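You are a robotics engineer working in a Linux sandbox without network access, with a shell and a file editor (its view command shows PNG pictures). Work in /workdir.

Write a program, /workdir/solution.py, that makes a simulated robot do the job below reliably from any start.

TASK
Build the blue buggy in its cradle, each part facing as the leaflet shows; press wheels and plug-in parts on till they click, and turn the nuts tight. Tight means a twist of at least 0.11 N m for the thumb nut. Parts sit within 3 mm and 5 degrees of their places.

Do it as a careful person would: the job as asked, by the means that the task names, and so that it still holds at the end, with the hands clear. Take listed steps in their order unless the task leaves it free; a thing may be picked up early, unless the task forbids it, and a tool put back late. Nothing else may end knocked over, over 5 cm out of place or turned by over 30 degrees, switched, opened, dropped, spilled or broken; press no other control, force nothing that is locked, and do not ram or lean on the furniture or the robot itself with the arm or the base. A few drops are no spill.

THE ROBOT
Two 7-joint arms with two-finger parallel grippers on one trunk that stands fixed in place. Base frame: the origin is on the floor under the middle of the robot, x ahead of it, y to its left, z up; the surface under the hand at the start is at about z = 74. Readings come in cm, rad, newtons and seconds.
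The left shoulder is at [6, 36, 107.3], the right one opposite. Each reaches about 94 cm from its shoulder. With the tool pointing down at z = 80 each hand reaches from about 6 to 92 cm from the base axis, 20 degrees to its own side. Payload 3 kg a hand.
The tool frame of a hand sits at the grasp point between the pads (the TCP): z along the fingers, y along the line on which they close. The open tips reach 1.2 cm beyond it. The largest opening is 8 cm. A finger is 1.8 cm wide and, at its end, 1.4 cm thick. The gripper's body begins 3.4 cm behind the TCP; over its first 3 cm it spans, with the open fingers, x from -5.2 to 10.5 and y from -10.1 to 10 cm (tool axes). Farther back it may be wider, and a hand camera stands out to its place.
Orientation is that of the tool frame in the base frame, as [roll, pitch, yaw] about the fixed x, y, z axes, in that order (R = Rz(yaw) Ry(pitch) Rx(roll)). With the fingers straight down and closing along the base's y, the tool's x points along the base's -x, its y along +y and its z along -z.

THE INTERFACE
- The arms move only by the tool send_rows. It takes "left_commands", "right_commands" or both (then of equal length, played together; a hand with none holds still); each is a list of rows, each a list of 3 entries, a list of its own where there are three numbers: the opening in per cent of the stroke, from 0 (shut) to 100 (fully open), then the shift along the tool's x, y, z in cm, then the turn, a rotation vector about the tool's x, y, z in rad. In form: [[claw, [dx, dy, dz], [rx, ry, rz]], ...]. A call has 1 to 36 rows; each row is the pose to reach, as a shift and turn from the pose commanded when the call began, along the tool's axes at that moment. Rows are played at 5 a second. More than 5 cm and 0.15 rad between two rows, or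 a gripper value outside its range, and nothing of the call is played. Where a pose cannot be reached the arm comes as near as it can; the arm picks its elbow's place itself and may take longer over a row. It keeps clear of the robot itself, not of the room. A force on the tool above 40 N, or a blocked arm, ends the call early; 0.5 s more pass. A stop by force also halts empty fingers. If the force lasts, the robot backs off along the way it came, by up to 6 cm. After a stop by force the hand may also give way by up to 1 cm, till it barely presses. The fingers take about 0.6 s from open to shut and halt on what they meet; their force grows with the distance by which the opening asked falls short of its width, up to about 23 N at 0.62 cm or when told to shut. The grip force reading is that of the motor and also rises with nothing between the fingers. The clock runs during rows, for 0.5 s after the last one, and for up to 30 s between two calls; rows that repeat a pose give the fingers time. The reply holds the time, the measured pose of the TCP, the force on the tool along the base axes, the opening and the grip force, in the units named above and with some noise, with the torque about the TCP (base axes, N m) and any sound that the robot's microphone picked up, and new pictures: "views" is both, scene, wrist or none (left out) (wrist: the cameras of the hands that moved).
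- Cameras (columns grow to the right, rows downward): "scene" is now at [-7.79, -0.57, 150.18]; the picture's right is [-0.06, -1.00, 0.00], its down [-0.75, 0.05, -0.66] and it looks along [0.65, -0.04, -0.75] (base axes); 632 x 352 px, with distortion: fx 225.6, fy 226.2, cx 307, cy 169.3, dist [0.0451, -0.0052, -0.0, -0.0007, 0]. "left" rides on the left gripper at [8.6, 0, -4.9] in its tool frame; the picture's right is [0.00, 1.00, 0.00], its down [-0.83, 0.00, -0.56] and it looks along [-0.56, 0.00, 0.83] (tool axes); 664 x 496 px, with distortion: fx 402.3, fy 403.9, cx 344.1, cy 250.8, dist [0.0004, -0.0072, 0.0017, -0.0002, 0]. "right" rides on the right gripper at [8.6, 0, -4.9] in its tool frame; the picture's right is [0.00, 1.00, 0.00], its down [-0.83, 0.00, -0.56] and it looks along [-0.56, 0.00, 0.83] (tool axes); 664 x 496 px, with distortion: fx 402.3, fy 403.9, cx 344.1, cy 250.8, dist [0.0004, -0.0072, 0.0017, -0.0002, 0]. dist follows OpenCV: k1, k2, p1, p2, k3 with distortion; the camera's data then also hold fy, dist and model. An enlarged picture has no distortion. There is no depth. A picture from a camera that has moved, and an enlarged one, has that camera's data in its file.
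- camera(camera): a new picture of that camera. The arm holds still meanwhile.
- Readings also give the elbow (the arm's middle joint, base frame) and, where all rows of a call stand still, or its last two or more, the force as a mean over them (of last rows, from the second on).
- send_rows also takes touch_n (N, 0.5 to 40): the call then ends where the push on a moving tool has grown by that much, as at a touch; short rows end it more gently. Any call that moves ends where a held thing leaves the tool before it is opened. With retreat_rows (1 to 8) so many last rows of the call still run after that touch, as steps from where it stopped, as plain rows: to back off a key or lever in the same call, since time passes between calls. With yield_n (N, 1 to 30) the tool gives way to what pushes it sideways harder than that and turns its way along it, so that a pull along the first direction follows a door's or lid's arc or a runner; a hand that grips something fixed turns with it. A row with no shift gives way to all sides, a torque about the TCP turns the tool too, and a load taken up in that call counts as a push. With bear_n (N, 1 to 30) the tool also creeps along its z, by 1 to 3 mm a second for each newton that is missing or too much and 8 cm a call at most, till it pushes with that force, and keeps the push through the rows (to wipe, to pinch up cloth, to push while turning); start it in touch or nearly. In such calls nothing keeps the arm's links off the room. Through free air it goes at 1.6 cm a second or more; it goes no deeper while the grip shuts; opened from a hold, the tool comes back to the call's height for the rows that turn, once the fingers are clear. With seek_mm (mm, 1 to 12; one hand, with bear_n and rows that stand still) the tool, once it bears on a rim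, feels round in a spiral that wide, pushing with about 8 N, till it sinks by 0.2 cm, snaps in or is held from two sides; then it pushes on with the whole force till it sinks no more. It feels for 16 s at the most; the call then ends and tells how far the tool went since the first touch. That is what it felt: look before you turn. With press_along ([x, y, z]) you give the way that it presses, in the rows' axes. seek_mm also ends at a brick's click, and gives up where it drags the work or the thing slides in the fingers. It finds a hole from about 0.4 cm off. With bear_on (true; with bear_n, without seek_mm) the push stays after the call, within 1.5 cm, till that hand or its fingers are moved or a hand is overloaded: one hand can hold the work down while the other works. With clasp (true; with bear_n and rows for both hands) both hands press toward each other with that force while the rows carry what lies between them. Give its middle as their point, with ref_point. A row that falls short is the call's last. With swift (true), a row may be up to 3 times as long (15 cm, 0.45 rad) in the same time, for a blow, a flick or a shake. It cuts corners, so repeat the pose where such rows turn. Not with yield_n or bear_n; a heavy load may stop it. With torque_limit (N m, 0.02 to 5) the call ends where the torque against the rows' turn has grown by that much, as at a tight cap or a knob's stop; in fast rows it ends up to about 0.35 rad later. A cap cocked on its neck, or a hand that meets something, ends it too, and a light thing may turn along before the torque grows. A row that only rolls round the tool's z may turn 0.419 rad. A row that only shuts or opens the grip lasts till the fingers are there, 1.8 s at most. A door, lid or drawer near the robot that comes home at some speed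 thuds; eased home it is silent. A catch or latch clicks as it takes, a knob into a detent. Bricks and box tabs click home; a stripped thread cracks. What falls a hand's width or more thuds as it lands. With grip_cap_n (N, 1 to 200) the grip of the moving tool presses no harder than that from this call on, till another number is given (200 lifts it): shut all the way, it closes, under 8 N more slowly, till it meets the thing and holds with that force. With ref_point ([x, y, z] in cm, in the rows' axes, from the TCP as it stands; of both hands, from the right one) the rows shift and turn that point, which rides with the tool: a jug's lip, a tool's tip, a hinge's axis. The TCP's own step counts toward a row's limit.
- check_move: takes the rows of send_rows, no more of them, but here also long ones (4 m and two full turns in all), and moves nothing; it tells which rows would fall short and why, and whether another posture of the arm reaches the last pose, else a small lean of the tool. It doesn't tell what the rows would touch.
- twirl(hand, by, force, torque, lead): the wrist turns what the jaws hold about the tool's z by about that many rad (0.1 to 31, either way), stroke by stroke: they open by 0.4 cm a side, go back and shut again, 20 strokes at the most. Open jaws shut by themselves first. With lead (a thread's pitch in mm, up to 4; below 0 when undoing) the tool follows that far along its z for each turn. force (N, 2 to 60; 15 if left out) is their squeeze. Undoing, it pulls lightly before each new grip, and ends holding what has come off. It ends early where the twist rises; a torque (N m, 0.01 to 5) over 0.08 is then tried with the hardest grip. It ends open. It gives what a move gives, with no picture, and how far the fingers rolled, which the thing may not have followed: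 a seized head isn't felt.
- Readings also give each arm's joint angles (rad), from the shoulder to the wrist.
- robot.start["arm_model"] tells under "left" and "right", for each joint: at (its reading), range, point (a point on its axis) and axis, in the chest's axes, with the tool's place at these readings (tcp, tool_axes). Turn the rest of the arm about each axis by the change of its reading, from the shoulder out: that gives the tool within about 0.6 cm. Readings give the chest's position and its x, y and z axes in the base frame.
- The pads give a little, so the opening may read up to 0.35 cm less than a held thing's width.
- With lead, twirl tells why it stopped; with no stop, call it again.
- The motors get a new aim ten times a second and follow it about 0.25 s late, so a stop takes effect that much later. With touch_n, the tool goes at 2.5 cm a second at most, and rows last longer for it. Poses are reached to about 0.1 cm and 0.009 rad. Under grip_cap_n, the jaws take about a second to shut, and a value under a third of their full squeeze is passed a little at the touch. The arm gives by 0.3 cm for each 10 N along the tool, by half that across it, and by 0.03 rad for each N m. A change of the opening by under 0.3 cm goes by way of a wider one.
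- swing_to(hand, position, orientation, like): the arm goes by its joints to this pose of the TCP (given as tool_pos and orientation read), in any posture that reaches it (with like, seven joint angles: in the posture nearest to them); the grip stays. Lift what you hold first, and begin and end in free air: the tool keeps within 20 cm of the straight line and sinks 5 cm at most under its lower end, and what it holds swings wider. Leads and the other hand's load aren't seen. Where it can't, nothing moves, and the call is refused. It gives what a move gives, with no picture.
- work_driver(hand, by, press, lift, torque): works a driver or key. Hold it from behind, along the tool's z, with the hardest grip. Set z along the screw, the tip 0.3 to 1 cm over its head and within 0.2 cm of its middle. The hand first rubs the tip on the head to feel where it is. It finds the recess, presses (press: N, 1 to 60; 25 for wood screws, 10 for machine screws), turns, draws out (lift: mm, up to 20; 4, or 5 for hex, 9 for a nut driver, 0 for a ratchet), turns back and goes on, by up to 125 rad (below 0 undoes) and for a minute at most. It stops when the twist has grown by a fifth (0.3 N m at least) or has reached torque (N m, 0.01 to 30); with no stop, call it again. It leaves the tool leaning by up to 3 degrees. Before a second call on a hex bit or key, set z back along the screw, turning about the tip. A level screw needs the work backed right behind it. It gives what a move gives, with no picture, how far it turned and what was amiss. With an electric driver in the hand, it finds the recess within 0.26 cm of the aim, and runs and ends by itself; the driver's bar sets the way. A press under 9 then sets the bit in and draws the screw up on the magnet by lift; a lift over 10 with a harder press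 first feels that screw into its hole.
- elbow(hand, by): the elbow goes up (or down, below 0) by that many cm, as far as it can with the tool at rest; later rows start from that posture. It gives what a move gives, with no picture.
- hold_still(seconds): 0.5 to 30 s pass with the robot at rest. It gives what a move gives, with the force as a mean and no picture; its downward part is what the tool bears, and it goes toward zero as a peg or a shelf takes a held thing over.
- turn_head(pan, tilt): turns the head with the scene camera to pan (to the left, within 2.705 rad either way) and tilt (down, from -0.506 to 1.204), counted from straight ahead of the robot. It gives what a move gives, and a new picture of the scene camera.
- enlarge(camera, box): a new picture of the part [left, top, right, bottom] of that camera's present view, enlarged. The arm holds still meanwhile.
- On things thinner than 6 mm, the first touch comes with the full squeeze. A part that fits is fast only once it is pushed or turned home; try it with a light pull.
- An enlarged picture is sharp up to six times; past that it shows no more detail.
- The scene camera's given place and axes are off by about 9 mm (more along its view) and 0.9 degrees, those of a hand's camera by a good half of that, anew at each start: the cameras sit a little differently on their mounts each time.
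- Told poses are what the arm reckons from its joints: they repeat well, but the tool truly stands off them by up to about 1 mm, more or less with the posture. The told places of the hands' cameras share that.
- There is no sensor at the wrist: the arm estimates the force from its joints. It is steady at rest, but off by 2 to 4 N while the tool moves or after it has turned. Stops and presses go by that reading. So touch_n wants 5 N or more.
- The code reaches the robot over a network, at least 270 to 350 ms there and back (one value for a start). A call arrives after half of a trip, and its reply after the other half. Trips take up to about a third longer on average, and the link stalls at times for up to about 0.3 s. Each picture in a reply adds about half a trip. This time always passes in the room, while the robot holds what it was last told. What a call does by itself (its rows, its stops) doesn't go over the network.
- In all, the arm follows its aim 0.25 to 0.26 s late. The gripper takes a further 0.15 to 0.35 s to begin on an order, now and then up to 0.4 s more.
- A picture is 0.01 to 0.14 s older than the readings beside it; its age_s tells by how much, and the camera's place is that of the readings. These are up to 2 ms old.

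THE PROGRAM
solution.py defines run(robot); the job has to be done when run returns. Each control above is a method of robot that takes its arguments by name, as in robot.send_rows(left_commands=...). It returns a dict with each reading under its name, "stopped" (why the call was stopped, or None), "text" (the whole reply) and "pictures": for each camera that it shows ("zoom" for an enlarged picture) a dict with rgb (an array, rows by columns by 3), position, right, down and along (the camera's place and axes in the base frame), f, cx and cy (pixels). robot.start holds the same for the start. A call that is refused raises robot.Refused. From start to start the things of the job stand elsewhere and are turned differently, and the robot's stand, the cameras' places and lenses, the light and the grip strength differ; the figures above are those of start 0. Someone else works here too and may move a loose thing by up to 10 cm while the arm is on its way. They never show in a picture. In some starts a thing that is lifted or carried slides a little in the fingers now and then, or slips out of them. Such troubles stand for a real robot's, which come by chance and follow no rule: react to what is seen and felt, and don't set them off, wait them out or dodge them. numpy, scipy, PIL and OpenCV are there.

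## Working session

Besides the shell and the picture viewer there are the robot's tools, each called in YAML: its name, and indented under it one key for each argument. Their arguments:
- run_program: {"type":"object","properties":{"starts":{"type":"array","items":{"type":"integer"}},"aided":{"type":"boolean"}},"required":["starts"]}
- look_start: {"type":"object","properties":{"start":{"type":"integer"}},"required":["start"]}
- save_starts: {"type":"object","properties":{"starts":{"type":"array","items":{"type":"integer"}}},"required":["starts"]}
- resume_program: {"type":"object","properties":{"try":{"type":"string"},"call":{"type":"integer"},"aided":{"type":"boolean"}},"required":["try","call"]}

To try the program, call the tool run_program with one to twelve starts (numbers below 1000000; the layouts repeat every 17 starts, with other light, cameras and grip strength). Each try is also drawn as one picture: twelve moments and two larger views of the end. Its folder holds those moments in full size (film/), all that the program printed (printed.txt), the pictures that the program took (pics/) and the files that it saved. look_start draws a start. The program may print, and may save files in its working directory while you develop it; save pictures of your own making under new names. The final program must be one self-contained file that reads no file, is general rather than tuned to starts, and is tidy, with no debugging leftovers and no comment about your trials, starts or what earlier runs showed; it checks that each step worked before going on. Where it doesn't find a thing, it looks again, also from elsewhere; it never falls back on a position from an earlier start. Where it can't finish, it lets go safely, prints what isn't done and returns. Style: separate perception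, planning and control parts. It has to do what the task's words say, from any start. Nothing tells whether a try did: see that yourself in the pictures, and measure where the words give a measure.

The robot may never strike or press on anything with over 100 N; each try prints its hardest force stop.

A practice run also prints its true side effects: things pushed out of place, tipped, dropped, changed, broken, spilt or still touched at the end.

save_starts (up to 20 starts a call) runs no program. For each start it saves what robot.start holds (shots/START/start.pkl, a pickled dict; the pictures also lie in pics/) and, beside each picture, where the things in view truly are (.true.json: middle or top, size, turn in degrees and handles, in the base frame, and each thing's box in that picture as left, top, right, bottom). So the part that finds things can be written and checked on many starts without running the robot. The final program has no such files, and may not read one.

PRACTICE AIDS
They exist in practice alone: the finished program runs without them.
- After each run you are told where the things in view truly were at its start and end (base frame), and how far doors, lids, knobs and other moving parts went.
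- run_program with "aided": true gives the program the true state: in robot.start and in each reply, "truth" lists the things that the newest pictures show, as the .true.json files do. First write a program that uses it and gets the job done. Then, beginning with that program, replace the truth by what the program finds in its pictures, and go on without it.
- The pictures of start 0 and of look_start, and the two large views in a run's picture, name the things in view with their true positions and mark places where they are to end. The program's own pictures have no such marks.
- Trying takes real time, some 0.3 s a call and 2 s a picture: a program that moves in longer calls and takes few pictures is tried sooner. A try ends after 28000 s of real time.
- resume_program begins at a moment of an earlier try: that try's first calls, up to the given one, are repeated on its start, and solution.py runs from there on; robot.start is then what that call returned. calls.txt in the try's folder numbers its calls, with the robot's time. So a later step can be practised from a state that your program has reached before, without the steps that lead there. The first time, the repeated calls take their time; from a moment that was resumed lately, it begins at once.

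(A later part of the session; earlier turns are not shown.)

```bash
cd /workdir; cat src/c_perception.py
```

```text
# ======================================================================================
# Perception
# ======================================================================================

TINT_TICKS = np.arange(-2.6, 1.4, 0.1), np.arange(-0.6, 0.8, 0.02), np.arange(-0.6, 0.6, 0.02)
MAT_COLOUR = np.array([1.02, 1, 0.98])
SIGHTS = sphere_points(160)
LEVEL_SLACK = 0.5, 0.5, 0.04, 0.005, 0.005, 0.3


@functools.cache
def likelihoods():
    """The likelihood of each tint (rows) under each paint (columns), and last under the best of them."""
    light, *chroma = (grid.ravel() for grid in np.meshgrid(*TINT_TICKS, indexing='ij'))
    columns = []
    for mean_light, light_spread, *mean_chroma, spread in PAINTS.values():
        strength, hue = np.linalg.norm(mean_chroma), unit(np.add(mean_chroma, 0.01))
        off = np.transpose(chroma) - mean_chroma
        narrow = 0.004 + 0.04 * strength + 0.01 * np.exp(-light)
        wide = narrow + spread
        misfit = (((light - mean_light) / light_spread) ** 2 + (off @ hue / wide) ** 2
                  + (off @ [hue[1], -hue[0]] / narrow) ** 2)
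        columns.append((1 + misfit / 6) ** -4.5 / (light_spread * wide * narrow))
    return np.ascontiguousarray(np.transpose(columns + [np.max(columns, 0)]), np.float32)


def log_colour(paint):
    light, _, red, green, _ = PAINTS[paint]
    return light + np.log([1 + 2 * red + green, 1 - red + green, 1 - red - 2 * green])


def shown_edges(shape, eye, sharp):
    """Points and directions of the edges that show from eye; a crease shows if rounded by less than sharp."""
    sight = unit(eye - shape.edges[:, :3])
    a, b = dot(shape.edges[:, 6:9], sight), dot(shape.edges[:, 9:12], sight)
    solid = shape.edges[:, 13].astype(int)
    rim = a * b < 0
    crease = (np.minimum(a, b) > 0.12) & (shape.edges[:, 12] < np.where(np.isin(solid, shape.rods), 0.06, sharp))
    keep = rim | crease & (shape.paints[solid] != PAINT_NAMES.index('black'))
    edges, sight, rim, solid = shape.edges[keep], sight[keep], rim[keep], solid[keep]
    outward, across = unit(edges[:, 6:9] + edges[:, 9:12]), unit(np.cross(edges[:, 3:6], sight))
    across *= np.sign(dot(across, outward))[:, None]
    points = edges[:, :3] + edges[:, 12:13] * np.where(rim[:, None], across, outward)
    shown = np.ones(len(points), bool)
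    for aside in 0.015, -0.015:
        depths = shape.cast(eye, unit(points + aside * across - eye))
        depths[np.arange(len(points)), solid] = np.inf
        blends = np.isfinite(depths.min(1)) & (shape.paints[depths.argmin(1)] == shape.paints[solid])
        shown &= (depths.min(1) > np.linalg.norm(points - eye, axis=1) - 0.06) & ~(blends & rim & (aside > 0))
    return points[shown], edges[shown, 3:6]


@functools.cache
def contours(shape, count=48):
    """For each line of sight: points spread over the edges that show of a shape, and their directions."""
    edges = [np.hstack(shown_edges(shape, shape.middle + 40 * sight, 0.3)) for sight in SIGHTS]
    return np.float32([rows[np.int32(np.arange(count) * len(rows) / count)] for rows in edges])


@functools.cache
def appearance(shape, count=96):
    """For each line of sight: points spread evenly over what shows of a shape, their paints, and its area."""
    points, paints, areas = [], [], []
    spread = (np.arange(1, 5 * count)[:, None] * [0.7548777, 0.5698403]) % 1 - 0.5
    for sight in SIGHTS:
        plane = turn(aligning(Z, sight))[:3, :2]
        size = np.ptp(shape.corners @ plane, axis=0)
        eye = shape.middle + 1e3 * sight
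        rays = unit(shape.middle + spread * size @ plane.T - eye)
        depths = shape.cast(eye, rays)
        hits = np.flatnonzero(np.isfinite(depths.min(1)))
        chosen = np.resize(hits, count)
        points.append(eye + rays[chosen] * depths[chosen].min(1)[:, None])
        paints.append(shape.paints[depths[chosen].argmin(1)])
        areas.append(size.prod() * len(hits) / len(rays))
    return np.float32(points), np.array(paints), np.array(areas)


class View:
    """One picture, freed of distortion, with its camera's pose and the hand in front of it."""

    CELL = 4

    def __init__(self, picture, mount_error=np.eye(4), hand=()):
        self.focal, self.centre, self.hand = picture['f'], np.float32([picture['cx'], picture['cy']]), list(hand)
        self.rgb = picture['rgb']
        self.size = np.array(self.rgb.shape[1::-1])
        if 'dist' in picture:
            bent, straight = (np.array([[self.focal, 0, self.centre[0]], [0, f, self.centre[1]], [0, 0, 1]])
                              for f in (picture['fy'], self.focal))
            maps = cv2.initUndistortRectifyMap(bent, np.array(picture['dist']), None, straight, self.size, cv2.CV_32F)
            self.rgb = cv2.remap(self.rgb, *maps, cv2.INTER_CUBIC, borderMode=cv2.BORDER_REPLICATE)
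        axes = Rotation.from_matrix(np.c_[picture['right'], picture['down'], picture['along']])
        self.told = pose(axes.as_matrix(), picture['position'])
        self.pose = self.told @ mount_error
        self.radiance = cv2.GaussianBlur((np.float32(self.rgb) / 100) ** 1.6, (0, 0), 0.8)
        self.tints = self.depth = self.backdrop = None

    @property
    def eye(self):
        return self.pose[:3, 3]

    def local(self, points):
        return (points - self.eye) @ self.pose[:3, :3]

    def pixels(self, local):
        return self.centre + self.focal * local[..., :2] / np.maximum(local[..., 2:], 0.1)

    def project(self, points):
        return self.pixels(self.local(points))

    def contains(self, pixels, border=0):
        inside = (pixels >= border) & (pixels < self.size - 1 - border)
        return inside[..., 0] & inside[..., 1]

    def expect(self, bodies):
        """Works out how well the known bodies explain each pixel, and how far away they are."""
        cells = np.stack(np.meshgrid(*(np.arange(1.5, n, self.CELL) for n in self.size)), -1)
        rays = unit(np.insert((cells - self.centre) / self.focal, 2, 1, -1)) @ self.pose[:3, :3].T
        depth, paint = (a.reshape(rays.shape[:2]) for a in first_hits(bodies, self.eye, rays.reshape(-1, 3)))
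        hand = cv2.erode(first_hits(self.hand, self.eye, rays.reshape(-1, 3))[0].reshape(depth.shape), None, iterations=3)
        paint[hand < depth] = -1
        self.depth = np.minimum(depth, hand) * (rays @ self.pose[:3, 2])
        if self.tints is None:
            self.tints = self.read_tints(paint)
        paint, table = np.uint8(paint % (len(PAINTS) + 1)), likelihoods()
        low, high = cv2.erode(paint, None), cv2.dilate(paint, None)
        blend = np.where(low == high, paint, PAINT_NAMES.index('steel'))
        nearby = [table[self.tints, cv2.resize(p, self.size, interpolation=cv2.INTER_NEAREST)] for p in (paint, low, high, blend)]
        self.backdrop = np.max(nearby, 0) + 0.015 * table[self.tints, -1]

    def read_tints(self, paint):
        """The tint of each pixel, with the light that falls on the nearby mat or wood taken out."""
        colour = cv2.GaussianBlur(np.float32(self.rgb) + 2, (0, 0), 0.8)
        coarse, paint = np.log(colour[2::self.CELL, 2::self.CELL][2::5, 2::5]), paint[2::5, 2::5]
        light = np.full(coarse.shape, np.nan, np.float32)
        for name in 'mat', 'wood':
            shown = paint == PAINT_NAMES.index(name)
            light[shown] = coarse[shown] - log_colour(name)
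        known = np.isfinite(light[..., 0])
        if known.sum() < 20:
            light[:] = np.median(coarse) + np.log(MAT_COLOUR)
        else:
            width = int(np.clip(0.5 * self.focal / np.median(self.depth[2::5, 2::5][known]), 5, 21)) | 1
            usual = np.median(light[known], 0)
            light[~(np.ptp(light - usual, axis=2) < 0.25)] = usual
            light = ndimage.median_filter(light, (width, width, 1))
        red, green, blue = cv2.split(colour / cv2.resize(np.exp(cv2.blur(light, (3, 3))), self.size))
        total = red + green + blue
        values = np.log(total / 3), (red - green) / total, (green - blue) / total
        steps = [np.rint((v - t[0]) / (t[1] - t[0])).astype(int) for v, t in zip(values, TINT_TICKS)]
        return np.int32(np.ravel_multi_index(steps, [len(t) for t in TINT_TICKS], mode='clip'))

    def evidence(self, local, paints):
        """From -1 to 1, how much likelier these paints are at these points than the known bodies; 0 if hidden."""
        pixels = self.pixels(local)
        inside = self.contains(pixels)
        u, v = (np.int32(pixels[..., k] + 0.5) * inside for k in (0, 1))
        ours, theirs = likelihoods()[self.tints[v, u], paints], self.backdrop[v, u]
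        shown = inside & (local[..., 2] < self.depth[v // self.CELL, u // self.CELL] + 0.3)
        return shown * (ours - theirs) / (ours + theirs)

    def shows(self, point):
        return bool(self.evidence(self.local(point), 0))

    def find_edges(self, pixels, normals, reach):
        """How far along each normal the likeliest edge lies (pixels), and how clear it is (0 to 1)."""
        step = max(0.5, reach / 10)
        offsets = np.arange(-14, 15) * step
        lines = pixels[:, None] + normals[:, None] * offsets[:, None]
        profile = sum(cv2.remap(self.radiance, np.float32(lines + aside * normals[:, None, ::-1] * [1, -1]), None,
                                cv2.INTER_LINEAR, borderMode=cv2.BORDER_REPLICATE) for aside in (-1.5, 0, 1.5)) / 3
        jump = np.linalg.norm(profile[:, 4:] + profile[:, 3:-1] - profile[:, 1:-3] - profile[:, :-4], axis=2)
        before, here, after, offsets = jump[:, :-2], jump[:, 1:-1], jump[:, 2:], offsets[3:-3]
        contrast = here ** 2 / (0.02 + profile[:, 3:-3].mean(2))
        clarity = ((here > before) & (here >= after)) * contrast / (contrast + 0.03)
        best = np.arange(len(pixels)), (clarity * np.exp(-(offsets / reach) ** 2)).argmax(1)
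        fine = 0.5 * (before - after)[best] / np.minimum((before - 2 * here + after)[best], -1e-9)
        return offsets[best[1]] + step * np.clip(fine, -0.5, 0.5), clarity[best]


def outline(body, view, others):
    """Points on the edges of a body that a view should show, and the directions of these edges."""
    eye = apply(inverse(body.pose), view.eye)
    points, tangents = shown_edges(body.shape, eye, min(0.3, 5 * np.linalg.norm(eye) / view.focal))
    points, tangents = apply(body.pose, points), tangents @ body.pose[:3, :3].T
    depth = first_hits(others + view.hand, view.eye, unit(points - view.eye))[0]
    shown = view.contains(view.project(points), 5) & (depth > np.linalg.norm(points - view.eye, axis=1) - 0.1)
    return points[shown], tangents[shown]


@dataclass
class Fit:
    """How a set of bodies matched the pictures."""
    agreement: float
    information: np.ndarray


def fit_edges(bodies, views, others=(), reach=0.4, slack=(0.5, 0.3), axes=np.eye(3)):
    """Moves the bodies as one till their outlines lie on the edges in the views.

    slack is how far their place and their turn may be off beforehand, as two numbers or as six along axes.
    """
    root = np.kron(np.eye(2), axes) / np.repeat(slack, 6 // len(slack))
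    stiffness, moved = root @ root.T, np.zeros(6)
    for width in np.geomspace(reach, 0.1, 3 + round(2 * np.log2(reach / 0.1))):
        pivot, rows = bodies[0].middle, [np.zeros((0, 9))]
        for view, body in itertools.product(views, bodies):
            points, tangents = outline(body, view, [b for b in [*bodies, *others] if b is not body])
            if len(points):
                local = view.local(points)
                pixels, scale = view.pixels(local), view.focal / local[:, 2]
                normals = unit(view.project(points + 0.01 * tangents) - pixels)[:, ::-1] * [1, -1]
                offset, clarity = view.find_edges(pixels, normals, max(2, width * np.median(scale)))
                push = np.c_[normals, -dot(normals, local[:, :2]) / local[:, 2]] @ view.pose[:3, :3].T
                rows.append(np.c_[push, np.cross(points - pivot, push), offset / scale, clarity, np.hypot(0.7 / scale, 0.025)])
        rows = np.vstack(rows)
        J, (offset, clarity, noise), step = rows[:, :6], rows[:, 6:].T, np.zeros(6)
        for tolerance in width * np.array([1, 0.6, 0.4, 0.3]):
            weight = clarity / (2 * noise * (1 + ((offset - J @ step) / np.hypot(tolerance, noise)) ** 2)) ** 2
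            information = J.T @ (J * weight[:, None])
            step = np.linalg.solve(information + stiffness, J.T @ (weight * offset) - stiffness @ moved)
        moved += step
        for body in bodies:
            body.pose = nudged(shift(pivot), step) @ shift(-pivot) @ body.pose
    return Fit(np.sum(clarity * np.exp(-((offset - J @ step) / (2 * noise)) ** 2)) / (len(J) + 5), information)


def seen_from(view, shape, poses):
    """For each pose: the line of sight, and the turn (transposed) and shift into the camera's axes."""
    seen = np.float32(inverse(view.pose) @ poses)
    R, p = seen[:, :3, :3], seen[:, None, :3, 3]
    return ((-(p @ R)[:, 0] - shape.middle) @ SIGHTS.T).argmax(1), R.transpose(0, 2, 1), p


def paint_score(shape, views, poses):
    """For each pose, the share of the shape for which the views speak, less that against which they speak."""
    points, paints, areas = appearance(shape)
    score = np.zeros(len(poses))
    for view in views:
        sight, R, p = seen_from(view, shape, poses)
        score += areas[sight] * view.evidence(points[sight] @ R + p, paints[sight]).mean(1)
    return score / (areas.mean() * len(views))


class Sketch:
    """The directions of the edges that a view shows round a spot, as doubled angles."""

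    SCALE = 10

    def __init__(self, view, spot, radius):
        self.view, self.half = view, int(radius * self.SCALE)
        self.zoom = self.SCALE * view.local(spot)[2] / view.focal
        self.offset = np.float32(self.half - self.zoom * view.project(spot))
        patch = cv2.warpAffine(cv2.GaussianBlur(np.float32(view.rgb), (0, 0), 0.7 / self.zoom),
                               np.c_[self.zoom * np.eye(2), self.offset], (2 * self.half + 1,) * 2,
                               borderMode=cv2.BORDER_REPLICATE)
        down, right = np.gradient(np.log(patch + 25), axis=(0, 1))
        doubled = ((right + 1j * down) ** 2).sum(2)
        self.field = ndimage.gaussian_filter(doubled / (np.abs(doubled) + 0.0025), 1.0)

    def score(self, shape, poses):
        """For each pose, how well the shape's edges follow those of the picture, up to 1."""
        sight, R, p = seen_from(self.view, shape, poses)
        edges = contours(shape)[sight]
        local, tangents = edges[..., :3] @ R + p, edges[..., 3:] @ R
        way = (tangents[..., :2] * local[..., 2:] - local[..., :2] * tangents[..., 2:]).view(np.complex64)[..., 0] ** 2
        cell = np.clip(np.int32(self.view.pixels(local) * self.zoom + self.offset + 0.5), 0, 2 * self.half)
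        return -np.mean((self.field[cell[..., 1], cell[..., 0]] * way.conj()).real / (np.abs(way) + 1e-9), 1)


def rating(shape, spot, views):
    """A quick function that rates rows of poses near a spot by paints and edges."""
    sketches = [Sketch(view, spot, 2 * shape.radius + 3) for view in views]
    return lambda poses: paint_score(shape, views, poses) + 2 * np.mean([s.score(shape, poses) for s in sketches], 0)


def climb(shape, poses, rate, spread, relief=None, rounds=7, tries=40):
    """Improves each pose's rating by ever smaller random steps; on a relief the shape also sinks."""
    random = np.random.default_rng(0)
    for scale in 0.7 ** np.arange(rounds):
        steps = random.normal(size=(len(poses), tries, 6)) * spread * scale
        steps[:, 0], steps[:, ::2, 3:5] = 0, 0
        near = stirred(np.repeat(poses, tries, 0), shape.middle, steps.reshape(-1, 6))
        near = relief.settle(shape, near) if relief else near
        scores = rate(near)
        heights = (near @ shift(shape.middle))[:, 2, 3]
        best = np.arange(len(poses)) * tries + (scores - 0.6 * heights).reshape(-1, tries).argmax(1)
        poses = near[best]
    return poses, scores[best]


def search_level(shape, guess, views, extent):
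    """The best pose for a shape within extent (x, y and turn about z) of a guess."""
    x, y, yaw = (grid.ravel() for grid in np.meshgrid(*(np.linspace(-e, e, n) for e, n in zip(extent, (21, 21, 7)))))
    poses = stirred(guess, shape.middle, np.c_[x, y, np.zeros((len(x), 3)), yaw])
    rate = functools.partial(paint_score, shape, views)
    spread = np.array([extent[0], extent[1], 0, 0, 0, 3 * extent[2]]) / 15
    poses, scores = climb(shape, poses[np.argsort(-rate(poses))[:4]], rate, spread)
    return poses[scores.argmax()]


def calibrate(chassis, views):
    """The chassis pose and the cameras' mount errors that bring all views into accord, and how many views each has."""
    measures = []
    for camera, name in enumerate(views):
        for view in views[name]:
            body = Body(CHASSIS, search_level(CHASSIS, chassis, [view], (2.5, 2.5, 0.1)))
            fit = fit_edges([body], [view], reach=0.8, slack=(2, 0.1))
            if fit.agreement > 0.45:
                floor = np.diag(np.repeat([0.03, 0.002], 3) ** 2)
                whiten = np.linalg.inv(np.linalg.cholesky(np.linalg.inv(fit.information) + floor))
                measures.append((camera, view.told, inverse(view.pose) @ body.pose @ shift(CHASSIS.middle), whiten))

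    def unpack(x):
        return nudged(chassis, x[:6]), [nudged(np.eye(4), step) for step in x[6:].reshape(-1, 6)]

    def misfit(x):
        found, mounts = unpack(x)
        middle = found @ shift(CHASSIS.middle)
        level = [(found[2, 3] + TABLE_LEVEL - TABLE_HEIGHT) / 0.1, *found[:2, 2] / 0.002]
        return np.concatenate([whiten @ step_between(middle, told @ mounts[camera] @ seen)
                               for camera, told, seen, whiten in measures]
                              + [level, x[6:] / np.resize(np.repeat([0.5, 0.01], 3), len(x) - 6)])

    found, mounts = unpack(optimize.least_squares(misfit, np.zeros(6 + 6 * len(views)), loss='soft_l1', x_scale='jac').x)
    return found, dict(zip(views, mounts)), np.bincount([measure[0] for measure in measures], minlength=len(views))


class Relief:
    """The heights of known bodies over the part of the table where the kit lies."""

    STEP = 0.25

    def __init__(self, bodies, centre):
        self.corner = centre[:2] - (21, 54)
        self.grid = np.stack(np.mgrid[0:54:self.STEP, 0:108:self.STEP], -1) + self.corner
        eye = centre + 1e4 * Z
        rays = unit(np.insert(self.grid, 2, centre[2], -1) - eye)
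        depth, paint = (a.reshape(rays.shape[:2]) for a in first_hits(bodies, eye, rays.reshape(-1, 3)))
        paper = paint == PAINT_NAMES.index('paper')
        self.open = ~ndimage.binary_dilation(paper, iterations=4)
        heights = np.where(paper | (paint < 0), TABLE_HEIGHT, eye[2] + depth * rays[..., 2])
        self.heights = cv2.erode(np.float32(heights), None)

    def height(self, points):
        cell = np.clip(np.int32((points[..., :2] - self.corner) / self.STEP + 0.5), 0, np.array(self.heights.shape) - 1)
        return self.heights[cell[..., 0], cell[..., 1]]

    def settle(self, shape, poses):
        """The poses, raised or lowered till the shape just rests on the relief."""
        feet = shape.feet @ poses[:, :3, :3].transpose(0, 2, 1) + poses[:, None, :3, 3]
        poses[:, 2, 3] += (self.height(feet) - feet[..., 2]).max(1)
        return poses

    def spots(self, kind, views):
        """Places where the views show unexplained paint of this kind, the likeliest first."""
        size = 0.35 * np.median(kind.shape.high - kind.shape.low) / self.STEP
        response = 0
        for lift in 0.7, 1.6, 3.2:
            points = np.float32(np.dstack([self.grid, self.heights + lift]))
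            votes = np.array([view.evidence(view.local(points), PAINT_NAMES.index(kind.paint)) for view in views])
            share = np.float32(np.maximum(votes, 0).sum(0) / (np.count_nonzero(votes, 0) + 0.7)) ** 2 * self.open
            response = np.maximum(response, cv2.GaussianBlur(share, (0, 0), size) - 0.9 * cv2.GaussianBlur(share, (0, 0), 2.5 * size))
        peaks = (response == ndimage.maximum_filter(response, int(2 * size) + 7)) & (response > 0.01) & self.open
        return np.dstack([self.grid, self.heights + 1])[peaks][np.argsort(-response[peaks])]


def distinct(kind, poses, scores, count):
    """The best poses that differ from each other in place or turn, whatever the part's symmetry."""
    chosen, scores, middles = [], np.array(scores), (poses @ shift(kind.shape.middle))[:, :3, 3]
    while len(chosen) < count and np.isfinite(scores.max()):
        best = scores.argmax()
        chosen.append(poses[best])
        alike = np.einsum('nij,tij->nt', poses[:, :3, :3], (poses[best] @ kind.twins)[:, :3, :3]).max(1)
        near = np.linalg.norm(middles - middles[best], axis=1) < 0.45 * kind.shape.radius
        scores[near & (alike > 1 + 2 * np.cos(35 * DEG))] = -np.inf
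    return np.array(chosen)


@dataclass(eq=False)
class Part(Body):
    """A part of the kit as it was seen, and how sure that is."""
    kind: Kind = None
    quality: float = 0.0
    examined: bool = False

    @property
    def level(self):
        return np.abs(self.pose[2, :3]).max() > np.cos(2 * DEG)


def judge(part, views, others, **options):
    """Fits a part to the views and rates the match of its edges and its paints."""
    agreement = fit_edges([part], views, others, **options).agreement
    part.why = agreement, paint_score(part.shape, views, part.pose[None])[0]
    part.quality = agreement + 0.25 * np.tanh(2 * part.why[1])
    return part


def levelled(shape, T):
    """The pose turned about the shape's middle till the nearest of its axes is upright."""
    axis = T[:3, np.abs(T[2, :3]).argmax()]
    return stirred(T, shape.middle, np.r_[0, 0, 0, aligning(axis * np.sign(axis[2]), Z)][None])[0]


def judge_lying(kind, T, views, relief, others):
    """Like judge, for a loose part: it lies flat if it can, and leans only where something holds it up."""
    shape, parts = kind.shape, []
    flat = Part(shape, relief.settle(shape, levelled(shape, T)[None])[0], kind)
    under = relief.height(flat.middle + (flat.corners - flat.middle) * np.linspace(0, 1.3, 6)[:, None, None])
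    if flat.corners[:, 2].min() - under[:2].max() < 0.1:
        parts.append(judge(flat, views, others, slack=LEVEL_SLACK))
    if not parts or parts[0].quality < 0.75 or np.ptp(under) > 0.2:
        parts.append(judge(Part(shape, T, kind), views, others))
        parts[-1].quality -= 0.05
    return max(parts, key=lambda part: part.quality)


def recognise(kind, spot, views, relief, others):
    """The likeliest pose for a part of this kind that lies, any way up, near a spot."""
    shape = kind.shape
    views = [view for view in views if view.shows(spot + Z)]
    views = sorted(views, key=lambda view: -view.focal / view.local(spot)[2])[:5]
    if not views:
        return Part(shape, shift(spot), kind)
    others = [body for body in others if np.linalg.norm(body.middle - spot) < 8 + shape.radius + body.shape.radius]
    ups = [up for up in itertools.product((0, 1, -1), repeat=3) if 0 < np.count_nonzero(up) < 3]
    turns = np.concatenate([spins(12) @ turn(aligning(unit(up) + 1e-6, Z)) for up in ups])
    stride = 0.25 + 0.16 * shape.radius
    poses = np.concatenate([shift(spot + stride * np.array([x, y, 0])) @ turns @ shift(-shape.middle)
                            for x in (0, 1, -1) for y in (0, 1, -1)])
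    rate = rating(shape, spot, views)
    poses = distinct(kind, poses, rate(relief.settle(shape, poses)), 12)
    poses, scores = climb(shape, poses, rate, np.repeat([0.5 * stride, 0.18], 3), relief)
    parts = [judge_lying(kind, T, views, relief, others) for T in distinct(kind, poses, scores, 4)]
    return max(parts, key=lambda part: part.quality)
```

```bash
cd /workdir; cat src/cc_world.py src/d_kinematics.py
```

```text
def find_chassis(view):
    """The rough pose of the chassis in a picture of the whole table."""
    ahead = shift((50, 0, TABLE_HEIGHT - TABLE_LEVEL))
    view.expect([Body(TABLE, ahead), Body(BOARD, ahead)])
    view.expect([Body(TABLE, ahead)])
    board = search_level(BOARD, ahead, [view], (18, 22, 0.2))
    view.expect([Body(TABLE, board), Body(BOARD, board)])
    return search_level(CHASSIS, shift(board[:3, 3]), [view], (5, 5, 0.05))


def overlap(a, b):
    """How deep one body reaches into another."""
    if np.linalg.norm(a.middle - b.middle) > a.shape.radius + b.shape.radius:
        return -np.inf
    return -b.distance(apply(a.pose, np.r_[a.shape.skin, a.shape.middles])).min()


def nearest_twin(kind, T, other):
    """Among the poses that are the same as T for this kind of part, the one nearest to another."""
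    twins = T @ kind.twins
    return twins[np.einsum('nij,ij->n', twins[:, :3, :3], other[:3, :3]).argmax()]


def mismatch(kind, a, b):
    """The distance and the angle between two poses of a part, whatever its symmetry."""
    middle = shift(kind.shape.middle)
    distance, angle = apart(nearest_twin(kind, a, b) @ middle, b @ middle)
    if len(kind.twins) >= len(ROUND):
        angle = np.linalg.norm(aligning(nearest_twin(kind, a, b)[:3, 2], b[:3, 2]))
    return distance, angle


class World:
    """What the robot knows: the board with its cradle, the leaflet, the buggy so far and the loose parts."""

    FAIR = 0.55

    def __init__(self, chassis):
        self.board = chassis
        self.buggy = [Body(CHASSIS, chassis)]
        self.filled = []
        self.leaflet = [Body(LEAFLET, chassis @ shift((18, 12 * s, TABLE_LEVEL)) @ LEAFLET_LEAN) for s in SIDES]
        self.loose = []

    @property
    def chassis(self):
        return self.buggy[0].pose

    def fixtures(self):
        return [Body(shape, self.board) for shape in (TABLE, BOARD, CRADLE, PEGS)] + self.leaflet

    def bodies(self, without=None):
        return [body for body in self.fixtures() + self.buggy + self.loose if body is not without]

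    def parts(self, kind):
        return [part for part in self.loose if part.kind is kind]

    def open_seats(self, kind):
        return [seat for seat in kind.seats if not any(seat is other for other in self.filled)]

    def fill(self, kind, seat):
        self.filled.append(seat)
        self.buggy.append(Part(kind.shape, self.chassis @ seat, kind))

    def free_spot(self, radius, without=None):
        """A point on the board, clear of the wheels' way, where a part of that radius has room."""
        local = np.array([(x, y * s, BOARD_LEVEL) for x in np.linspace(radius - 14, 13 - radius, 12)
                          for y in np.linspace(12, 32 - radius, 12) for s in SIDES if y > 18 + radius or abs(x + 3) > 3 + radius]
                         or [(0, 22 * s, BOARD_LEVEL) for s in SIDES])
        spots = apply(self.board, local)
        free = np.min([body.distance(spots + Z) + (body.shape is PEGS) for body in self.bodies(without)[2:]], 0)
        return spots[np.argmax(np.minimum(free, radius + 4) - 0.08 * np.hypot(spots[:, 0] - 45, spots[:, 1]))]

    def find_board(self, views):
        jig = [Body(BOARD, self.board), Body(CRADLE, self.board)]
        fit_edges(jig, views, self.buggy + self.loose, 0.5, (0.3, 0.3, 0.03, 1e-3, 1e-3, 0.02))
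        self.board = jig[0].pose

    def find_leaflet(self, views):
        for view in views:
            view.expect([Body(TABLE, shift(-4 * Z) @ self.board), Body(BOARD, self.board), *self.buggy])
        behind = self.board @ shift((24, 0, TABLE_LEVEL)) @ LEAFLET_LEAN
        sheet = Body(LEAFLET, search_level(LEAFLET_FOOT, behind, views, (8, 25, 0.25)))
        fit_edges([sheet], views, self.buggy, 2.5, (2, 2, 0.02, 1e-3, 1e-3, 0.1))
        self.leaflet = [sheet, Body(LEAFLET_BASE, sheet.pose @ inverse(LEAFLET_LEAN))]

    def prepare(self, views, without=None):
        """Tells the views what is known, and gives the known bodies and their relief."""
        known = self.bodies(without)
        for view in views:
            view.expect(known)
        return Relief(known, self.board[:3, 3]), known

    def missing(self, kind):
        return len(self.open_seats(kind)) - len(self.parts(kind))

    def take_stock(self, views):
        """Looks in the views for all parts that are not accounted for, the large kinds first."""
        for kind in sorted(KINDS, key=lambda kind: -appearance(kind.shape)[2].mean()):
            tried, parts = [], []
            for least in 0.8, 0.7, self.FAIR:
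                if self.missing(kind):
                    relief, known = self.prepare(views)
                    spots = [spot for spot in relief.spots(kind, views)
                             if all(np.linalg.norm(spot - other) > 1 for other in tried)][:self.missing(kind) + 2]
                    tried += spots
                    parts += [recognise(kind, spot, views, relief, known) for spot in spots]
                for part in sorted(parts, key=lambda part: -part.quality):
                    if self.missing(kind) and part.quality > least and all(overlap(part, body) < 0.4 for body in self.bodies()):
                        self.loose.append(part)
                        parts.remove(part)

    def forget_absent(self, views):
        """Drops the loose parts at whose places the views show something else."""
        for view in views:
            view.expect(self.fixtures() + self.buggy)
        for part in list(self.loose):
            seeing = [view for view in views if view.shows(part.middle)]
            if len(seeing) > 1 and judge(replace(part), seeing, self.bodies(part), slack=(0.1, 0.03)).quality < 0.35:
                self.loose.remove(part)

    def examine(self, part, views):
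        """Finds a loose part anew in close views, and drops it if it is not there."""
        relief, known = self.prepare(views, part)
        found = max(recognise(part.kind, part.middle, views, relief, known),
                    judge_lying(part.kind, part.pose, views, relief, known), key=lambda part: part.quality)
        part.pose, part.quality, part.examined = found.pose, found.quality, True
        if part.quality < self.FAIR:
            self.loose.remove(part)

    def confirm(self, part, view):
        """Refines a loose part's pose by a view from just over it, and tells whether it lies as was thought."""
        relief, known = self.prepare([view], part)
        slack = LEVEL_SLACK if part.level else (0.15, 0.04)
        same = judge(replace(part), [view], known, reach=0.3, slack=slack)
        rival = recognise(part.kind, part.middle, [view], relief, known)
        distance, angle = mismatch(part.kind, rival.pose, same.pose)
        if same.quality < self.FAIR - 0.1 or rival.quality > same.quality + 0.03 and (distance > 0.6 or angle > 0.4):
            return False
        part.pose = same.pose
        return True

    def follow_buggy(self, views, others=()):
        """Refits the buggy, which has play in its cradle and may drag the board along."""
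        before = [body.pose for body in self.buggy]
        upright = shift(Z * (self.board[2, 3] - self.chassis[2, 3])) @ levelled(CHASSIS, self.chassis) @ inverse(self.chassis)
        results = []
        for reach in 0.35, 1.5:
            bodies = [Body(body.shape, upright @ T) for body, T in zip(self.buggy, before)]
            fit = fit_edges(bodies, views, [*self.loose, *others], reach, (reach, reach, 0.1, 0.006, 0.006, 0.05))
            results.append((fit.agreement, bodies))
            if fit.agreement > 0.5:
                break
        agreement, bodies = max(results, key=lambda result: result[0])
        if agreement > 0.3:
            for body, fitted in zip(self.buggy, bodies):
                body.pose = fitted.pose
            offset = step_between(self.board, self.chassis) * [1, 1, 0, 0, 0, 1]
            play = np.repeat([0.35, 0.05], 3)
            self.board = nudged(self.board, offset - np.clip(offset, -play, play))
        return agreement

    def find_held(self, part, tool, view):
        """The part as it sits in the fingers, between whose pads it may have slid or turned."""
        view.expect(self.bodies())
        axes = tool[:3, :3]
        firm = judge(replace(part), [view], [], reach=0.25, slack=(0.08, 0.1, 0.08, 0.015, 0.015, 0.015), axes=axes)
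        poses = stirred(part.pose, part.shape.middle, np.array(
            [np.r_[axes @ (x, 0, z), axes @ (0, angle, 0)]
             for x, z, angle in itertools.product(np.linspace(-1.5, 1.5, 11), np.linspace(-0.9, 1.2, 8), np.linspace(-0.9, 0.9, 13))]))
        rate = rating(part.shape, part.middle, [view])
        slid = max((judge(replace(part, pose=T), [view], [], reach=0.3, slack=(0.4, 0.1, 0.4, 0.03, 0.2, 0.03), axes=axes)
                    for T in (part.pose, *poses[np.argsort(-rate(poses))[:3]])), key=lambda part: part.quality)
        return slid if slid.quality > firm.quality + 0.04 else firm

    def find_seated(self, kind, seat, views):
        """The part that has just been put on a seat."""
        self.follow_buggy(views, [Body(kind.shape, self.chassis @ seat)])
        known = self.prepare(views)[1]
        return judge(Part(kind.shape, self.chassis @ seat, kind), views, known, reach=0.35, slack=(0.2, 0.05))


# ======================================================================================
# Planning
# ======================================================================================

HANDS = {'left': 1, 'right': -1}


class Linkage:
    """The kinematics of one arm. It prefers postures with the elbow straight up."""

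    MARGIN = 0.1

    def __init__(self, start, hand):
        model = start['arm_model'][hand]
        chest = pose(np.transpose(start['chest axes']), start['chest position'])
        self.zero = np.array(model['at'])
        self.lowest, self.highest = np.transpose(model['range']) + [[self.MARGIN], [-self.MARGIN]]
        self.points = apply(chest, model['point'])
        self.axes = unit(model['axis']) @ chest[:3, :3].T
        self.tool = chest @ pose(np.transpose(model['tool_axes']), model['tcp'])

    def forward(self, joints):
        """Tool poses, joint points and joint axes for rows of joint angles."""
        R, p = np.tile(np.eye(3), (len(joints), 1, 1)), np.zeros((len(joints), 3))
        points, axes = [], []
        for point, axis, angle in zip(self.points, self.axes, (joints - self.zero).T[:, :, None, None]):
            points.append(R @ point + p)
            axes.append(R @ axis)
            K = np.cross(np.eye(3), axis)
            R = R @ (np.eye(3) + np.sin(angle) * K + (1 - np.cos(angle)) * (K @ K))
            p = points[-1] - R @ point
        tools = np.tile(np.eye(4), (len(joints), 1, 1))
        tools[:, :3, :3], tools[:, :3, 3] = R, p
        return tools @ self.tool, np.stack(points, 1), np.stack(axes, 1)

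    def descend(self, targets, joints):
        """Joint angles near the given ones that reach the targets, and whether they do."""
        for posture_weight in [4] * 14 + [0.5] * 4 + [0] * 5:
            tools, points, axes = self.forward(joints)
            twist = Rotation.from_matrix(targets[:, :3, :3] @ tools[:, :3, :3].transpose(0, 2, 1)).as_rotvec()
            error = np.c_[targets[:, :3, 3] - tools[:, :3, 3], 25 * twist]
            J = np.concatenate([np.cross(axes, tools[:, None, :3, 3] - points), 25 * axes], 2)
            pull = posture_weight ** 2 * np.eye(7)[2]
            step = np.linalg.solve(J @ J.transpose(0, 2, 1) + np.diag(pull + 4),
                                   J @ error[:, :, None] - (pull * joints)[:, :, None])[:, :, 0]
            step /= np.maximum(1, np.abs(step).max(1, keepdims=True) / 0.5)
            joints = np.clip(joints + step, self.lowest, self.highest)
        return joints, np.linalg.norm(error, axis=1) < 0.15

    def solve(self, targets):
        """For each tool pose the easiest posture and its strain (infinite where there is none)."""
        targets = np.reshape(targets, (-1, 4, 4))
        guesses = np.tile([[0, 0.3, 0, 2.1, roll, 0.9, 0] for roll in (0, 1.4, -1.4)], (len(targets), 1))
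        wanted = np.repeat(targets, 3, 0)
        reach = wanted[:, :3, 3] - 20 * wanted[:, :3, 2] - self.points[0]
        guesses[:, 0] = np.arctan2(reach[:, 1], reach[:, 0]) * self.axes[0, 2]
        tools, _, axes = self.forward(guesses)
        have, want = tools[:, :3, :2].transpose(0, 2, 1), wanted[:, :3, :2].transpose(0, 2, 1)
        spin = np.arctan2(dot(np.cross(have, want).sum(1), axes[:, 6]), dot(have, want).sum(1))
        middle = (self.lowest + self.highest) / 2
        guesses[:, 6] = (spin - middle[6] + np.pi) % (2 * np.pi) - np.pi + middle[6]
        joints, reached = self.descend(wanted, np.clip(guesses, self.lowest, self.highest))
        room = np.minimum(joints - self.lowest, self.highest - joints)
        strain = (joints ** 2 @ [0, 0, 1, 0, 0.15, 0, 0.03] + 2 * np.maximum(0, 0.35 - room).sum(1)
                  + 3 * np.maximum(0, 0.3 - joints[:, 5]) + 2 * np.maximum(0, 1 - joints[:, 3]))
        strain = np.where(reached, strain, np.inf).reshape(-1, 3)
        return joints.reshape(-1, 3, 7)[np.arange(len(targets)), strain.argmin(1)], strain.min(1)

    def limbs(self, joints):
        """Points along the middle of the arm, from the elbow to the hand, for rows of joint angles."""
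        tools, points, _ = self.forward(np.atleast_2d(joints))
        tips, along = tools[:, :3, 3], tools[:, :3, 2]
        forearm = [points[:, 3] + share * (points[:, 4] - points[:, 3]) for share in np.linspace(0, 1, 6)]
        return np.stack(forearm + [tips - back * along for back in (25, 19, 13)], 1)
```

```bash
cd /workdir; cat src/e_planning.py
```

```text
@functools.cache
def hand_points(least, most):
    """Rows of a point on the hand and the room it needs, with the fingers sweeping between two gaps."""
    rows = [np.c_[PALM.skin, np.full(len(PALM.skin), 0.45)]]
    for z, side in itertools.product(np.linspace(1.2, -3.4, 12), SIDES):
        x, y = np.meshgrid(np.linspace(-0.9, 0.9, 6), np.linspace(least / 2, most / 2 + finger_thickness(z), 6))
        rim = (z > 1) | (np.abs(x) == x.max()) | (y == y.min()) | (y == y.max())
        rows.append(np.c_[x[rim], side * y[rim], np.tile([z, 0.1], (rim.sum(), 1))])
    return np.vstack(rows)


def room(tool, points, bodies):
    """The least distance from points on the hand to the bodies, in multiples of what they need, up to 4."""
    least = 4.0
    for body in bodies:
        if np.linalg.norm(body.middle - tool[:3, 3]) < body.shape.radius + 22:
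            local = apply(inverse(body.pose) @ tool, points[:, :3])
            near = np.maximum(body.shape.low - local, local - body.shape.high).max(1) < least * points[:, 3]
            if near.any():
                least = min(least, (body.shape.distance(local[near]) / points[near, 3]).min())
    return least


@dataclass(eq=False)
class Grip:
    """A tool pose in a part's axes."""
    pose: np.ndarray
    width: float
    cost: float = 0.0


@functools.cache
def grips(kind):
    """All the ways to hold a part, but for those that its symmetry gives."""
    found, part = [], [Body(kind.shape, np.eye(4))]
    for pinch, side in itertools.product(kind.pinches, SIDES if len(kind.twins) == 1 else [1]):
        closing, approach = side * pinch.axis, Y if pinch.axis[2] else -Z
        square = pose(np.c_[np.cross(closing, approach), closing, approach], pinch.centre)
        for step in range(32):
            anchors = [(0, bite, pinch.bites[0] - bite) for bite in pinch.bites]
            anchors += [(0.55 * s, 0.33, 0.5) for s in SIDES if step % 8 in (2, 3, 4, 5, 6)]
            for aside, bite, cost in anchors:
                T = square @ turn(Y * step * np.pi / 16) @ shift((aside, 0, bite - 1.2))
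                if room(T, hand_points(pinch.width + 0.3, pinch.width + 0.7), part) >= 1:
                    found.append(Grip(T, pinch.width, pinch.cost + cost))
    return found


@dataclass(eq=False)
class Stance:
    """A hand at a tool pose, the arm's posture there, and how far the fingers open."""
    hand: str = None
    tool: np.ndarray = None
    joints: np.ndarray = None
    cost: float = np.inf
    grip: Grip = None
    opening: float = 8.0


class Access:
    """The ways in which one hand can take or leave a part at any one of several poses."""

    TAKING, LEAVING = (1.4, 0.7), (0.9, 0.45)

    def __init__(self, planner, hand, poses, holds, obstacles, plays, costs=0.0):
        self.planner, self.hand, self.holds, self.obstacles, self.plays = planner, hand, holds, obstacles, plays
        self.tools = np.asarray(poses)[None] @ np.array([grip.pose for grip in holds])[:, None]
        lean = np.arccos(np.clip(-self.tools[..., 2, 2], -1, 1))
        level = np.abs(self.tools[..., 2, 1]) < 0.65
        self.costs = np.where((lean < 72 * DEG) & level, lean ** 2 + costs, np.inf)
        self.bounds = self.costs.min(1)
        self.best = functools.cache(self.choose)

    def choose(self, index):
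        """The best stance for one of the grips."""
        grip, best = self.holds[index], Stance()
        possible = np.isfinite(self.costs[index])
        if not possible.any():
            return best
        tools = self.tools[index, possible]
        joints, costs = self.planner.postures(self.hand, tools)
        costs += self.costs[index, possible]
        for k in np.argsort(costs):
            for rank, play in enumerate(self.plays):
                if costs[k] + 0.4 * rank < best.cost - 0.05:
                    opening = min(8, grip.width + play)
                    free = self.free_way(tools[k], hand_points(grip.width + 0.1, opening))
                    cost = costs[k] + 0.4 * rank + 0.12 * (4 - free) ** 2
                    if free >= 1 and cost < best.cost:
                        best = Stance(self.hand, tools[k], joints[k], cost, grip, opening)
        return best

    def free_way(self, tool, points):
        """The least room that the hand has at a pose and on its way up from there."""
        free = room(tool, points, self.obstacles)
        for height in 2, 5:
            if free >= 1:
                free = min(free, room(above(tool, height), points, self.obstacles))
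        return free


def above(tool, distance):
    """The pose that far up from a tool pose, going square to the line on which the fingers close."""
    return shift(distance * unit(Z - tool[2, 1] * tool[:3, 1])) @ tool


@dataclass
class Move:
    """A part's way from where it lies to a seat, or to a free spot if there is no seat."""
    part: Part = None
    take: Stance = None
    leave: Stance = None
    seat: np.ndarray = None
    cost: float = np.inf
    give: Stance = None
    receive: Stance = None


class Planner:
    """Chooses grips, postures, viewpoints and routes."""

    def __init__(self, start, world):
        self.linkages = {hand: Linkage(start, hand) for hand in HANDS}
        self.world, self.failures, self.rests = world, [], {}
        self.rests = {hand: self.resting(hand) for hand in HANDS}

    def obstacles(self, without=None):
        return [Body(SURROUNDS, self.world.board)] + self.world.bodies(without)

    def limb_room(self, hand, joints):
        """For rows of joint angles, how far the middle of the arm stays from tall things."""
        limbs = self.linkages[hand].limbs(joints)
        tall = [Body(SURROUNDS, self.world.board), *self.world.leaflet]
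        tall += [Body(HAND_BOUNDS, rest.tool) for rest in self.rests.values() if rest.hand != hand]
        return np.min([body.distance(limbs.reshape(-1, 3)).reshape(limbs.shape[:2]) for body in tall], (0, 2))

    def postures(self, hand, tools):
        """Joint angles for tool poses, with costs that grow near walls and near poses that have failed."""
        joints, costs = self.linkages[hand].solve(tools)
        free = self.limb_room(hand, joints)
        costs += np.where(free < 8, np.inf, 0.2 * np.maximum(0, 12 - free))
        costs += 0.03 * np.maximum(0, -HANDS[hand] * tools[:, 1, 3] - 8)
        for failed in self.failures:
            if failed.hand == hand:
                costs += 2 * np.exp(-np.sum(((tools - failed.tool) * [2, 2, 2, 0.4]) ** 2, (-2, -1)))
        return joints, costs

    def taking(self, hand, part):
        return Access(self, hand, part.pose @ part.kind.twins, grips(part.kind), self.obstacles(part), Access.TAKING)

    def seating(self, hand, kind, seat, holds=None, without=None):
        holds = holds or grips(kind)
        access = Access(self, hand, self.world.chassis @ seat @ kind.twins, holds, self.obstacles(without), Access.LEAVING)
        if kind.joint == 'screws':
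            askew = [grip.pose[2, 2] > -np.cos(8 * DEG) for grip in holds]
            access.costs[askew] = access.bounds[askew] = np.inf
        return access

    def setting_down(self, hand, kind, holds=None, without=None, turned=np.eye(4)):
        """Access to the freest spot on the board, for a part that is to stand upright there."""
        spot, poses, costs = self.world.free_spot(kind.shape.radius, without), [], []
        tilts = [0 * X] + [22.5 * DEG * axis for axis in (X, -X, Y, -Y) if kind.squat]
        for tilt, spin in itertools.product(tilts, spins(12)):
            T = spin @ turn(tilt) @ turned @ shift(-kind.shape.middle)
            poses.append(shift(spot - Z * apply(T, kind.shape.skin)[:, 2].min()) @ T)
            costs.append(2 * np.linalg.norm(tilt))
        return Access(self, hand, poses, holds or grips(kind), self.obstacles(without), Access.LEAVING, costs)

    def carry(self, options):
        """The best one-handed move, given rows of part, seat, access to take, access to leave and extra cost."""
        queue, best = [], Move()
        for option in options:
            part, _, take, leave, extra = option
            bounds = take.bounds + leave.bounds + [grip.cost + extra for grip in grips(part.kind)]
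            queue += [(bounds[k], k, option) for k in np.flatnonzero(np.isfinite(bounds))]
        for bound, k, (part, seat, take, leave, extra) in sorted(queue, key=lambda entry: entry[0]):
            if bound > 0.7 * best.cost - 0.2:
                break
            cost = extra + take.holds[k].cost + leave.best(k).cost
            if cost + take.bounds[k] < best.cost and cost + take.best(k).cost < best.cost:
                best = Move(part, take.best(k), leave.best(k), seat, cost + take.best(k).cost)
        return best

    def straight_to_seat(self, parts, seats, active=None):
        options = []
        for hand in HANDS:
            takes = [(part, self.taking(hand, part)) for part in parts]
            for seat in seats:
                leave = self.seating(hand, parts[0].kind, seat, without=parts[0] if len(parts) == 1 else None)
                options += [(part, seat, take, leave, 0.15 * (hand != active)) for part, take in takes]
        return self.carry(options)

    def to_free_spot(self, parts, upright=True):
        return self.carry([(part, None, self.taking(hand, part),
                            self.setting_down(hand, part.kind, None, part, np.eye(4) if upright else lying(part)), 0)
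                           for part in parts for hand in HANDS])

    def from_hand_to_hand(self, parts, seats):
        """A move in which one hand takes a part and the other seats it, or else sets it down upright."""
        for seat, part, (giver, taker) in itertools.product([*seats, None], parts, itertools.permutations(HANDS)):
            kind, take = part.kind, self.taking(giver, part)
            leave = self.setting_down(taker, kind, None, part) if seat is None else self.seating(taker, kind, seat, None, part)
            takes, leaves = ([stance for stance in map(access.best, range(len(access.holds))) if stance.cost < 4]
                             for access in (take, leave))
            pairs = [(a.cost + a.grip.cost + b.cost + b.grip.cost + facing[2, 2], a, b, facing)
                     for a, b, twin in itertools.product(takes, leaves, kind.twins[::max(1, len(kind.twins) // 8)])
                     if (facing := inverse(a.grip.pose) @ twin @ b.grip.pose)[2, 2] < 0.05]
            for cost, a, b, facing in sorted(pairs, key=lambda pair: pair[0]):
                giving = [Body(PALM, np.eye(4)), Body(fingers(a.grip.width), np.eye(4)), Body(fingers(a.grip.width + 1), np.eye(4))]
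                points = hand_points(b.grip.width, b.grip.width + 1.2)
                if all(room(facing @ shift(-back * Z), points, giving) > 1.5 for back in (0, 2, 5)):
                    give, receive = self.meeting(a, b, facing)
                    if np.isfinite(give.cost):
                        return Move(part, a, b, seat, cost, give, receive)
        return Move()

    def meeting(self, take, leave, facing):
        """Stances in mid air at which the taker stands to the giver as facing says."""
        side = HANDS[take.hand]
        place = shift((min(48, self.world.board[0, 3] + 3), 0, TABLE_HEIGHT + 31))
        tools = np.concatenate([place @ turn(-side * heading * Z) @ turn((np.pi / 2 + dip) * Y) @ spins(16)
                                for heading in np.radians([50, 70, 90]) for dip in np.radians([0, 20, 45])])
        (first, a), (second, b) = self.postures(take.hand, tools), self.postures(leave.hand, tools @ facing)
        limbs = self.linkages[take.hand].limbs(first)[:, None] - self.linkages[leave.hand].limbs(second)[:, :, None]
        costs = (a + b + 0.3 * np.maximum(0, 22 - np.linalg.norm(limbs, axis=-1).min((1, 2)))
                 + 5 * np.maximum(0, (tools @ facing)[:, 2, 2]) + tools[:, 2, 1] ** 4 + (tools @ facing)[:, 2, 1] ** 4)
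        k = costs.argmin()
        return (Stance(take.hand, tools[k], first[k], costs[k], take.grip, take.grip.width + 1),
                Stance(leave.hand, tools[k] @ facing, second[k], costs[k], leave.grip, min(8, leave.grip.width + 1.2)))

    def in_the_way(self, parts, seats):
        """The loose parts that keep the hands from these parts or from their seats."""
        loose, self.world.loose = self.world.loose, []
        move = self.next_move(parts[:1], seats, clearing=False)
        self.world.loose = loose
        stances = [stance for stance in (move.take, move.leave) if stance]
        return [part for part in loose if part is not move.part and any(
            room(stance.tool, hand_points(stance.grip.width, stance.opening), [part]) < 2 for stance in stances)]

    def next_move(self, parts, seats, active=None, clearing=True):
        """The simplest move that brings one of these like parts to one of the seats, or nearer to that."""
        move = self.straight_to_seat(parts, seats, active)
        if move.cost < 6:
            return move
        kind = parts[0].kind
        spot = self.world.free_spot(kind.shape.radius) - Z * kind.shape.low[2]
        if self.straight_to_seat([Part(kind.shape, shift(spot), kind)], seats).cost < move.cost - 3:
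            move = self.to_free_spot(parts)
            if not move.part:
                move = self.from_hand_to_hand(parts, seats)
        if clearing and not move.part:
            move = self.to_free_spot(self.in_the_way(parts, seats), upright=False)
        return move

    def viewpoint(self, hand, target, heading, elevation, distance, leeway=1.0):
        """A stance from which the hand's camera looks at a point about as asked, and sees it."""
        tools, costs = [], []
        for aside, up, back in itertools.product(np.arange(-6, 6) * 30 * DEG, (0, 12 * DEG, -10 * DEG), (0, 6)):
            aim = turn((heading + aside) * Z) @ turn((np.pi / 2 + elevation + up) * Y) @ turn(np.pi / 2 * Z)
            tools.append(shift(target) @ aim @ shift(-(distance + back) * Z) @ inverse(CAMERA_MOUNT))
            costs.append((aside / leeway) ** 2 + 2 * abs(up) + back / 15)
        tools = np.array(tools)
        joints, strain = self.postures(hand, tools)
        others = [body for body in self.world.bodies() if body.distance(target[None])[0] > 0.4]
        sight = unit((tools @ CAMERA_MOUNT)[:, :3, 3] - target)
        costs = strain + costs + 2 * (first_hits(others, target, sight)[0] < distance)
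        for k in np.argsort(costs)[:np.isfinite(costs).sum()]:
            if room(tools[k], hand_points(8, 8) + [0, 0, 0, 2.5], self.obstacles()) >= 1:
                return Stance(hand, tools[k], joints[k], costs[k])
        return Stance()

    def resting(self, hand):
        """A stance out of the other arm's way."""
        tools = np.array([shift((x, y * HANDS[hand], TABLE_HEIGHT + 34)) @ turn(np.pi * Y) for x, y in ((34, 40), (36, 35), (38, 30))])
        joints, costs = self.postures(hand, tools)
        k = np.argmin(costs + [0, 0.3, 0.6])
        return Stance(hand, tools[k], joints[k], costs[k])

    def aloft(self, tool, points):
        """The tool pose, raised if need be till these points on the hand pass over everything on the table."""
        top = max(body.corners[:, 2].max() for body in self.world.buggy + self.world.loose)
        return shift(Z * max(0, top + 2.5 - apply(tool, points[:, :3])[:, 2].min())) @ tool

    def route(self, hand, start, goal, points, others, splits=3):
        """Postures by which an arm swings to a goal with these points on its hand clear, or None."""
        linkage, obstacles = self.linkages[hand], self.obstacles() + others
        path = np.linspace(start, goal, 5 + 2 * int(np.abs(goal - start).max() / 0.25))
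        tools = linkage.forward(path)[0]
        line = np.linspace(tools[0, :3, 3], tools[-1, :3, 3], len(path))
        free = [room(tool, points + [0, 0, 0, 1.2], obstacles) for tool in tools]
        limb_room = self.limb_room(hand, path)
        if (min(free) >= min(1, 0.8 * free[0], 0.8 * free[-1]) and limb_room.min() >= min(8, limb_room[0] - 0.5)
                and np.abs(tools[:, :3, 3] - line).max() < 12 and tools[:, 2, 3].min() > line[:, 2].min() - 3.5):
            return [goal]
        middle = len(path) // 2
        for offset in itertools.product((0, -6, -14), (0, -8 * HANDS[hand]), (1, 6, 12)) if splits else ():
            tool = pose(tools[middle, :3, :3], line[middle] + offset)
            joints, reached = linkage.descend(tool[None], path[[middle]])
            if reached[0] and room(tool, points + [0, 0, 0, 3], obstacles) >= 1 and self.limb_room(hand, joints)[0] > 9:
                halves = [self.route(hand, *ends, points, others, splits - 1) for ends in ((start, joints[0]), (joints[0], goal))]
                return halves[0] + halves[1] if all(halves) else None
        return None


def lying(part):
    """The turn of a part as it would lie flat, the same way up as now."""
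    return pose(levelled(part.shape, part.pose)[:3, :3])
```

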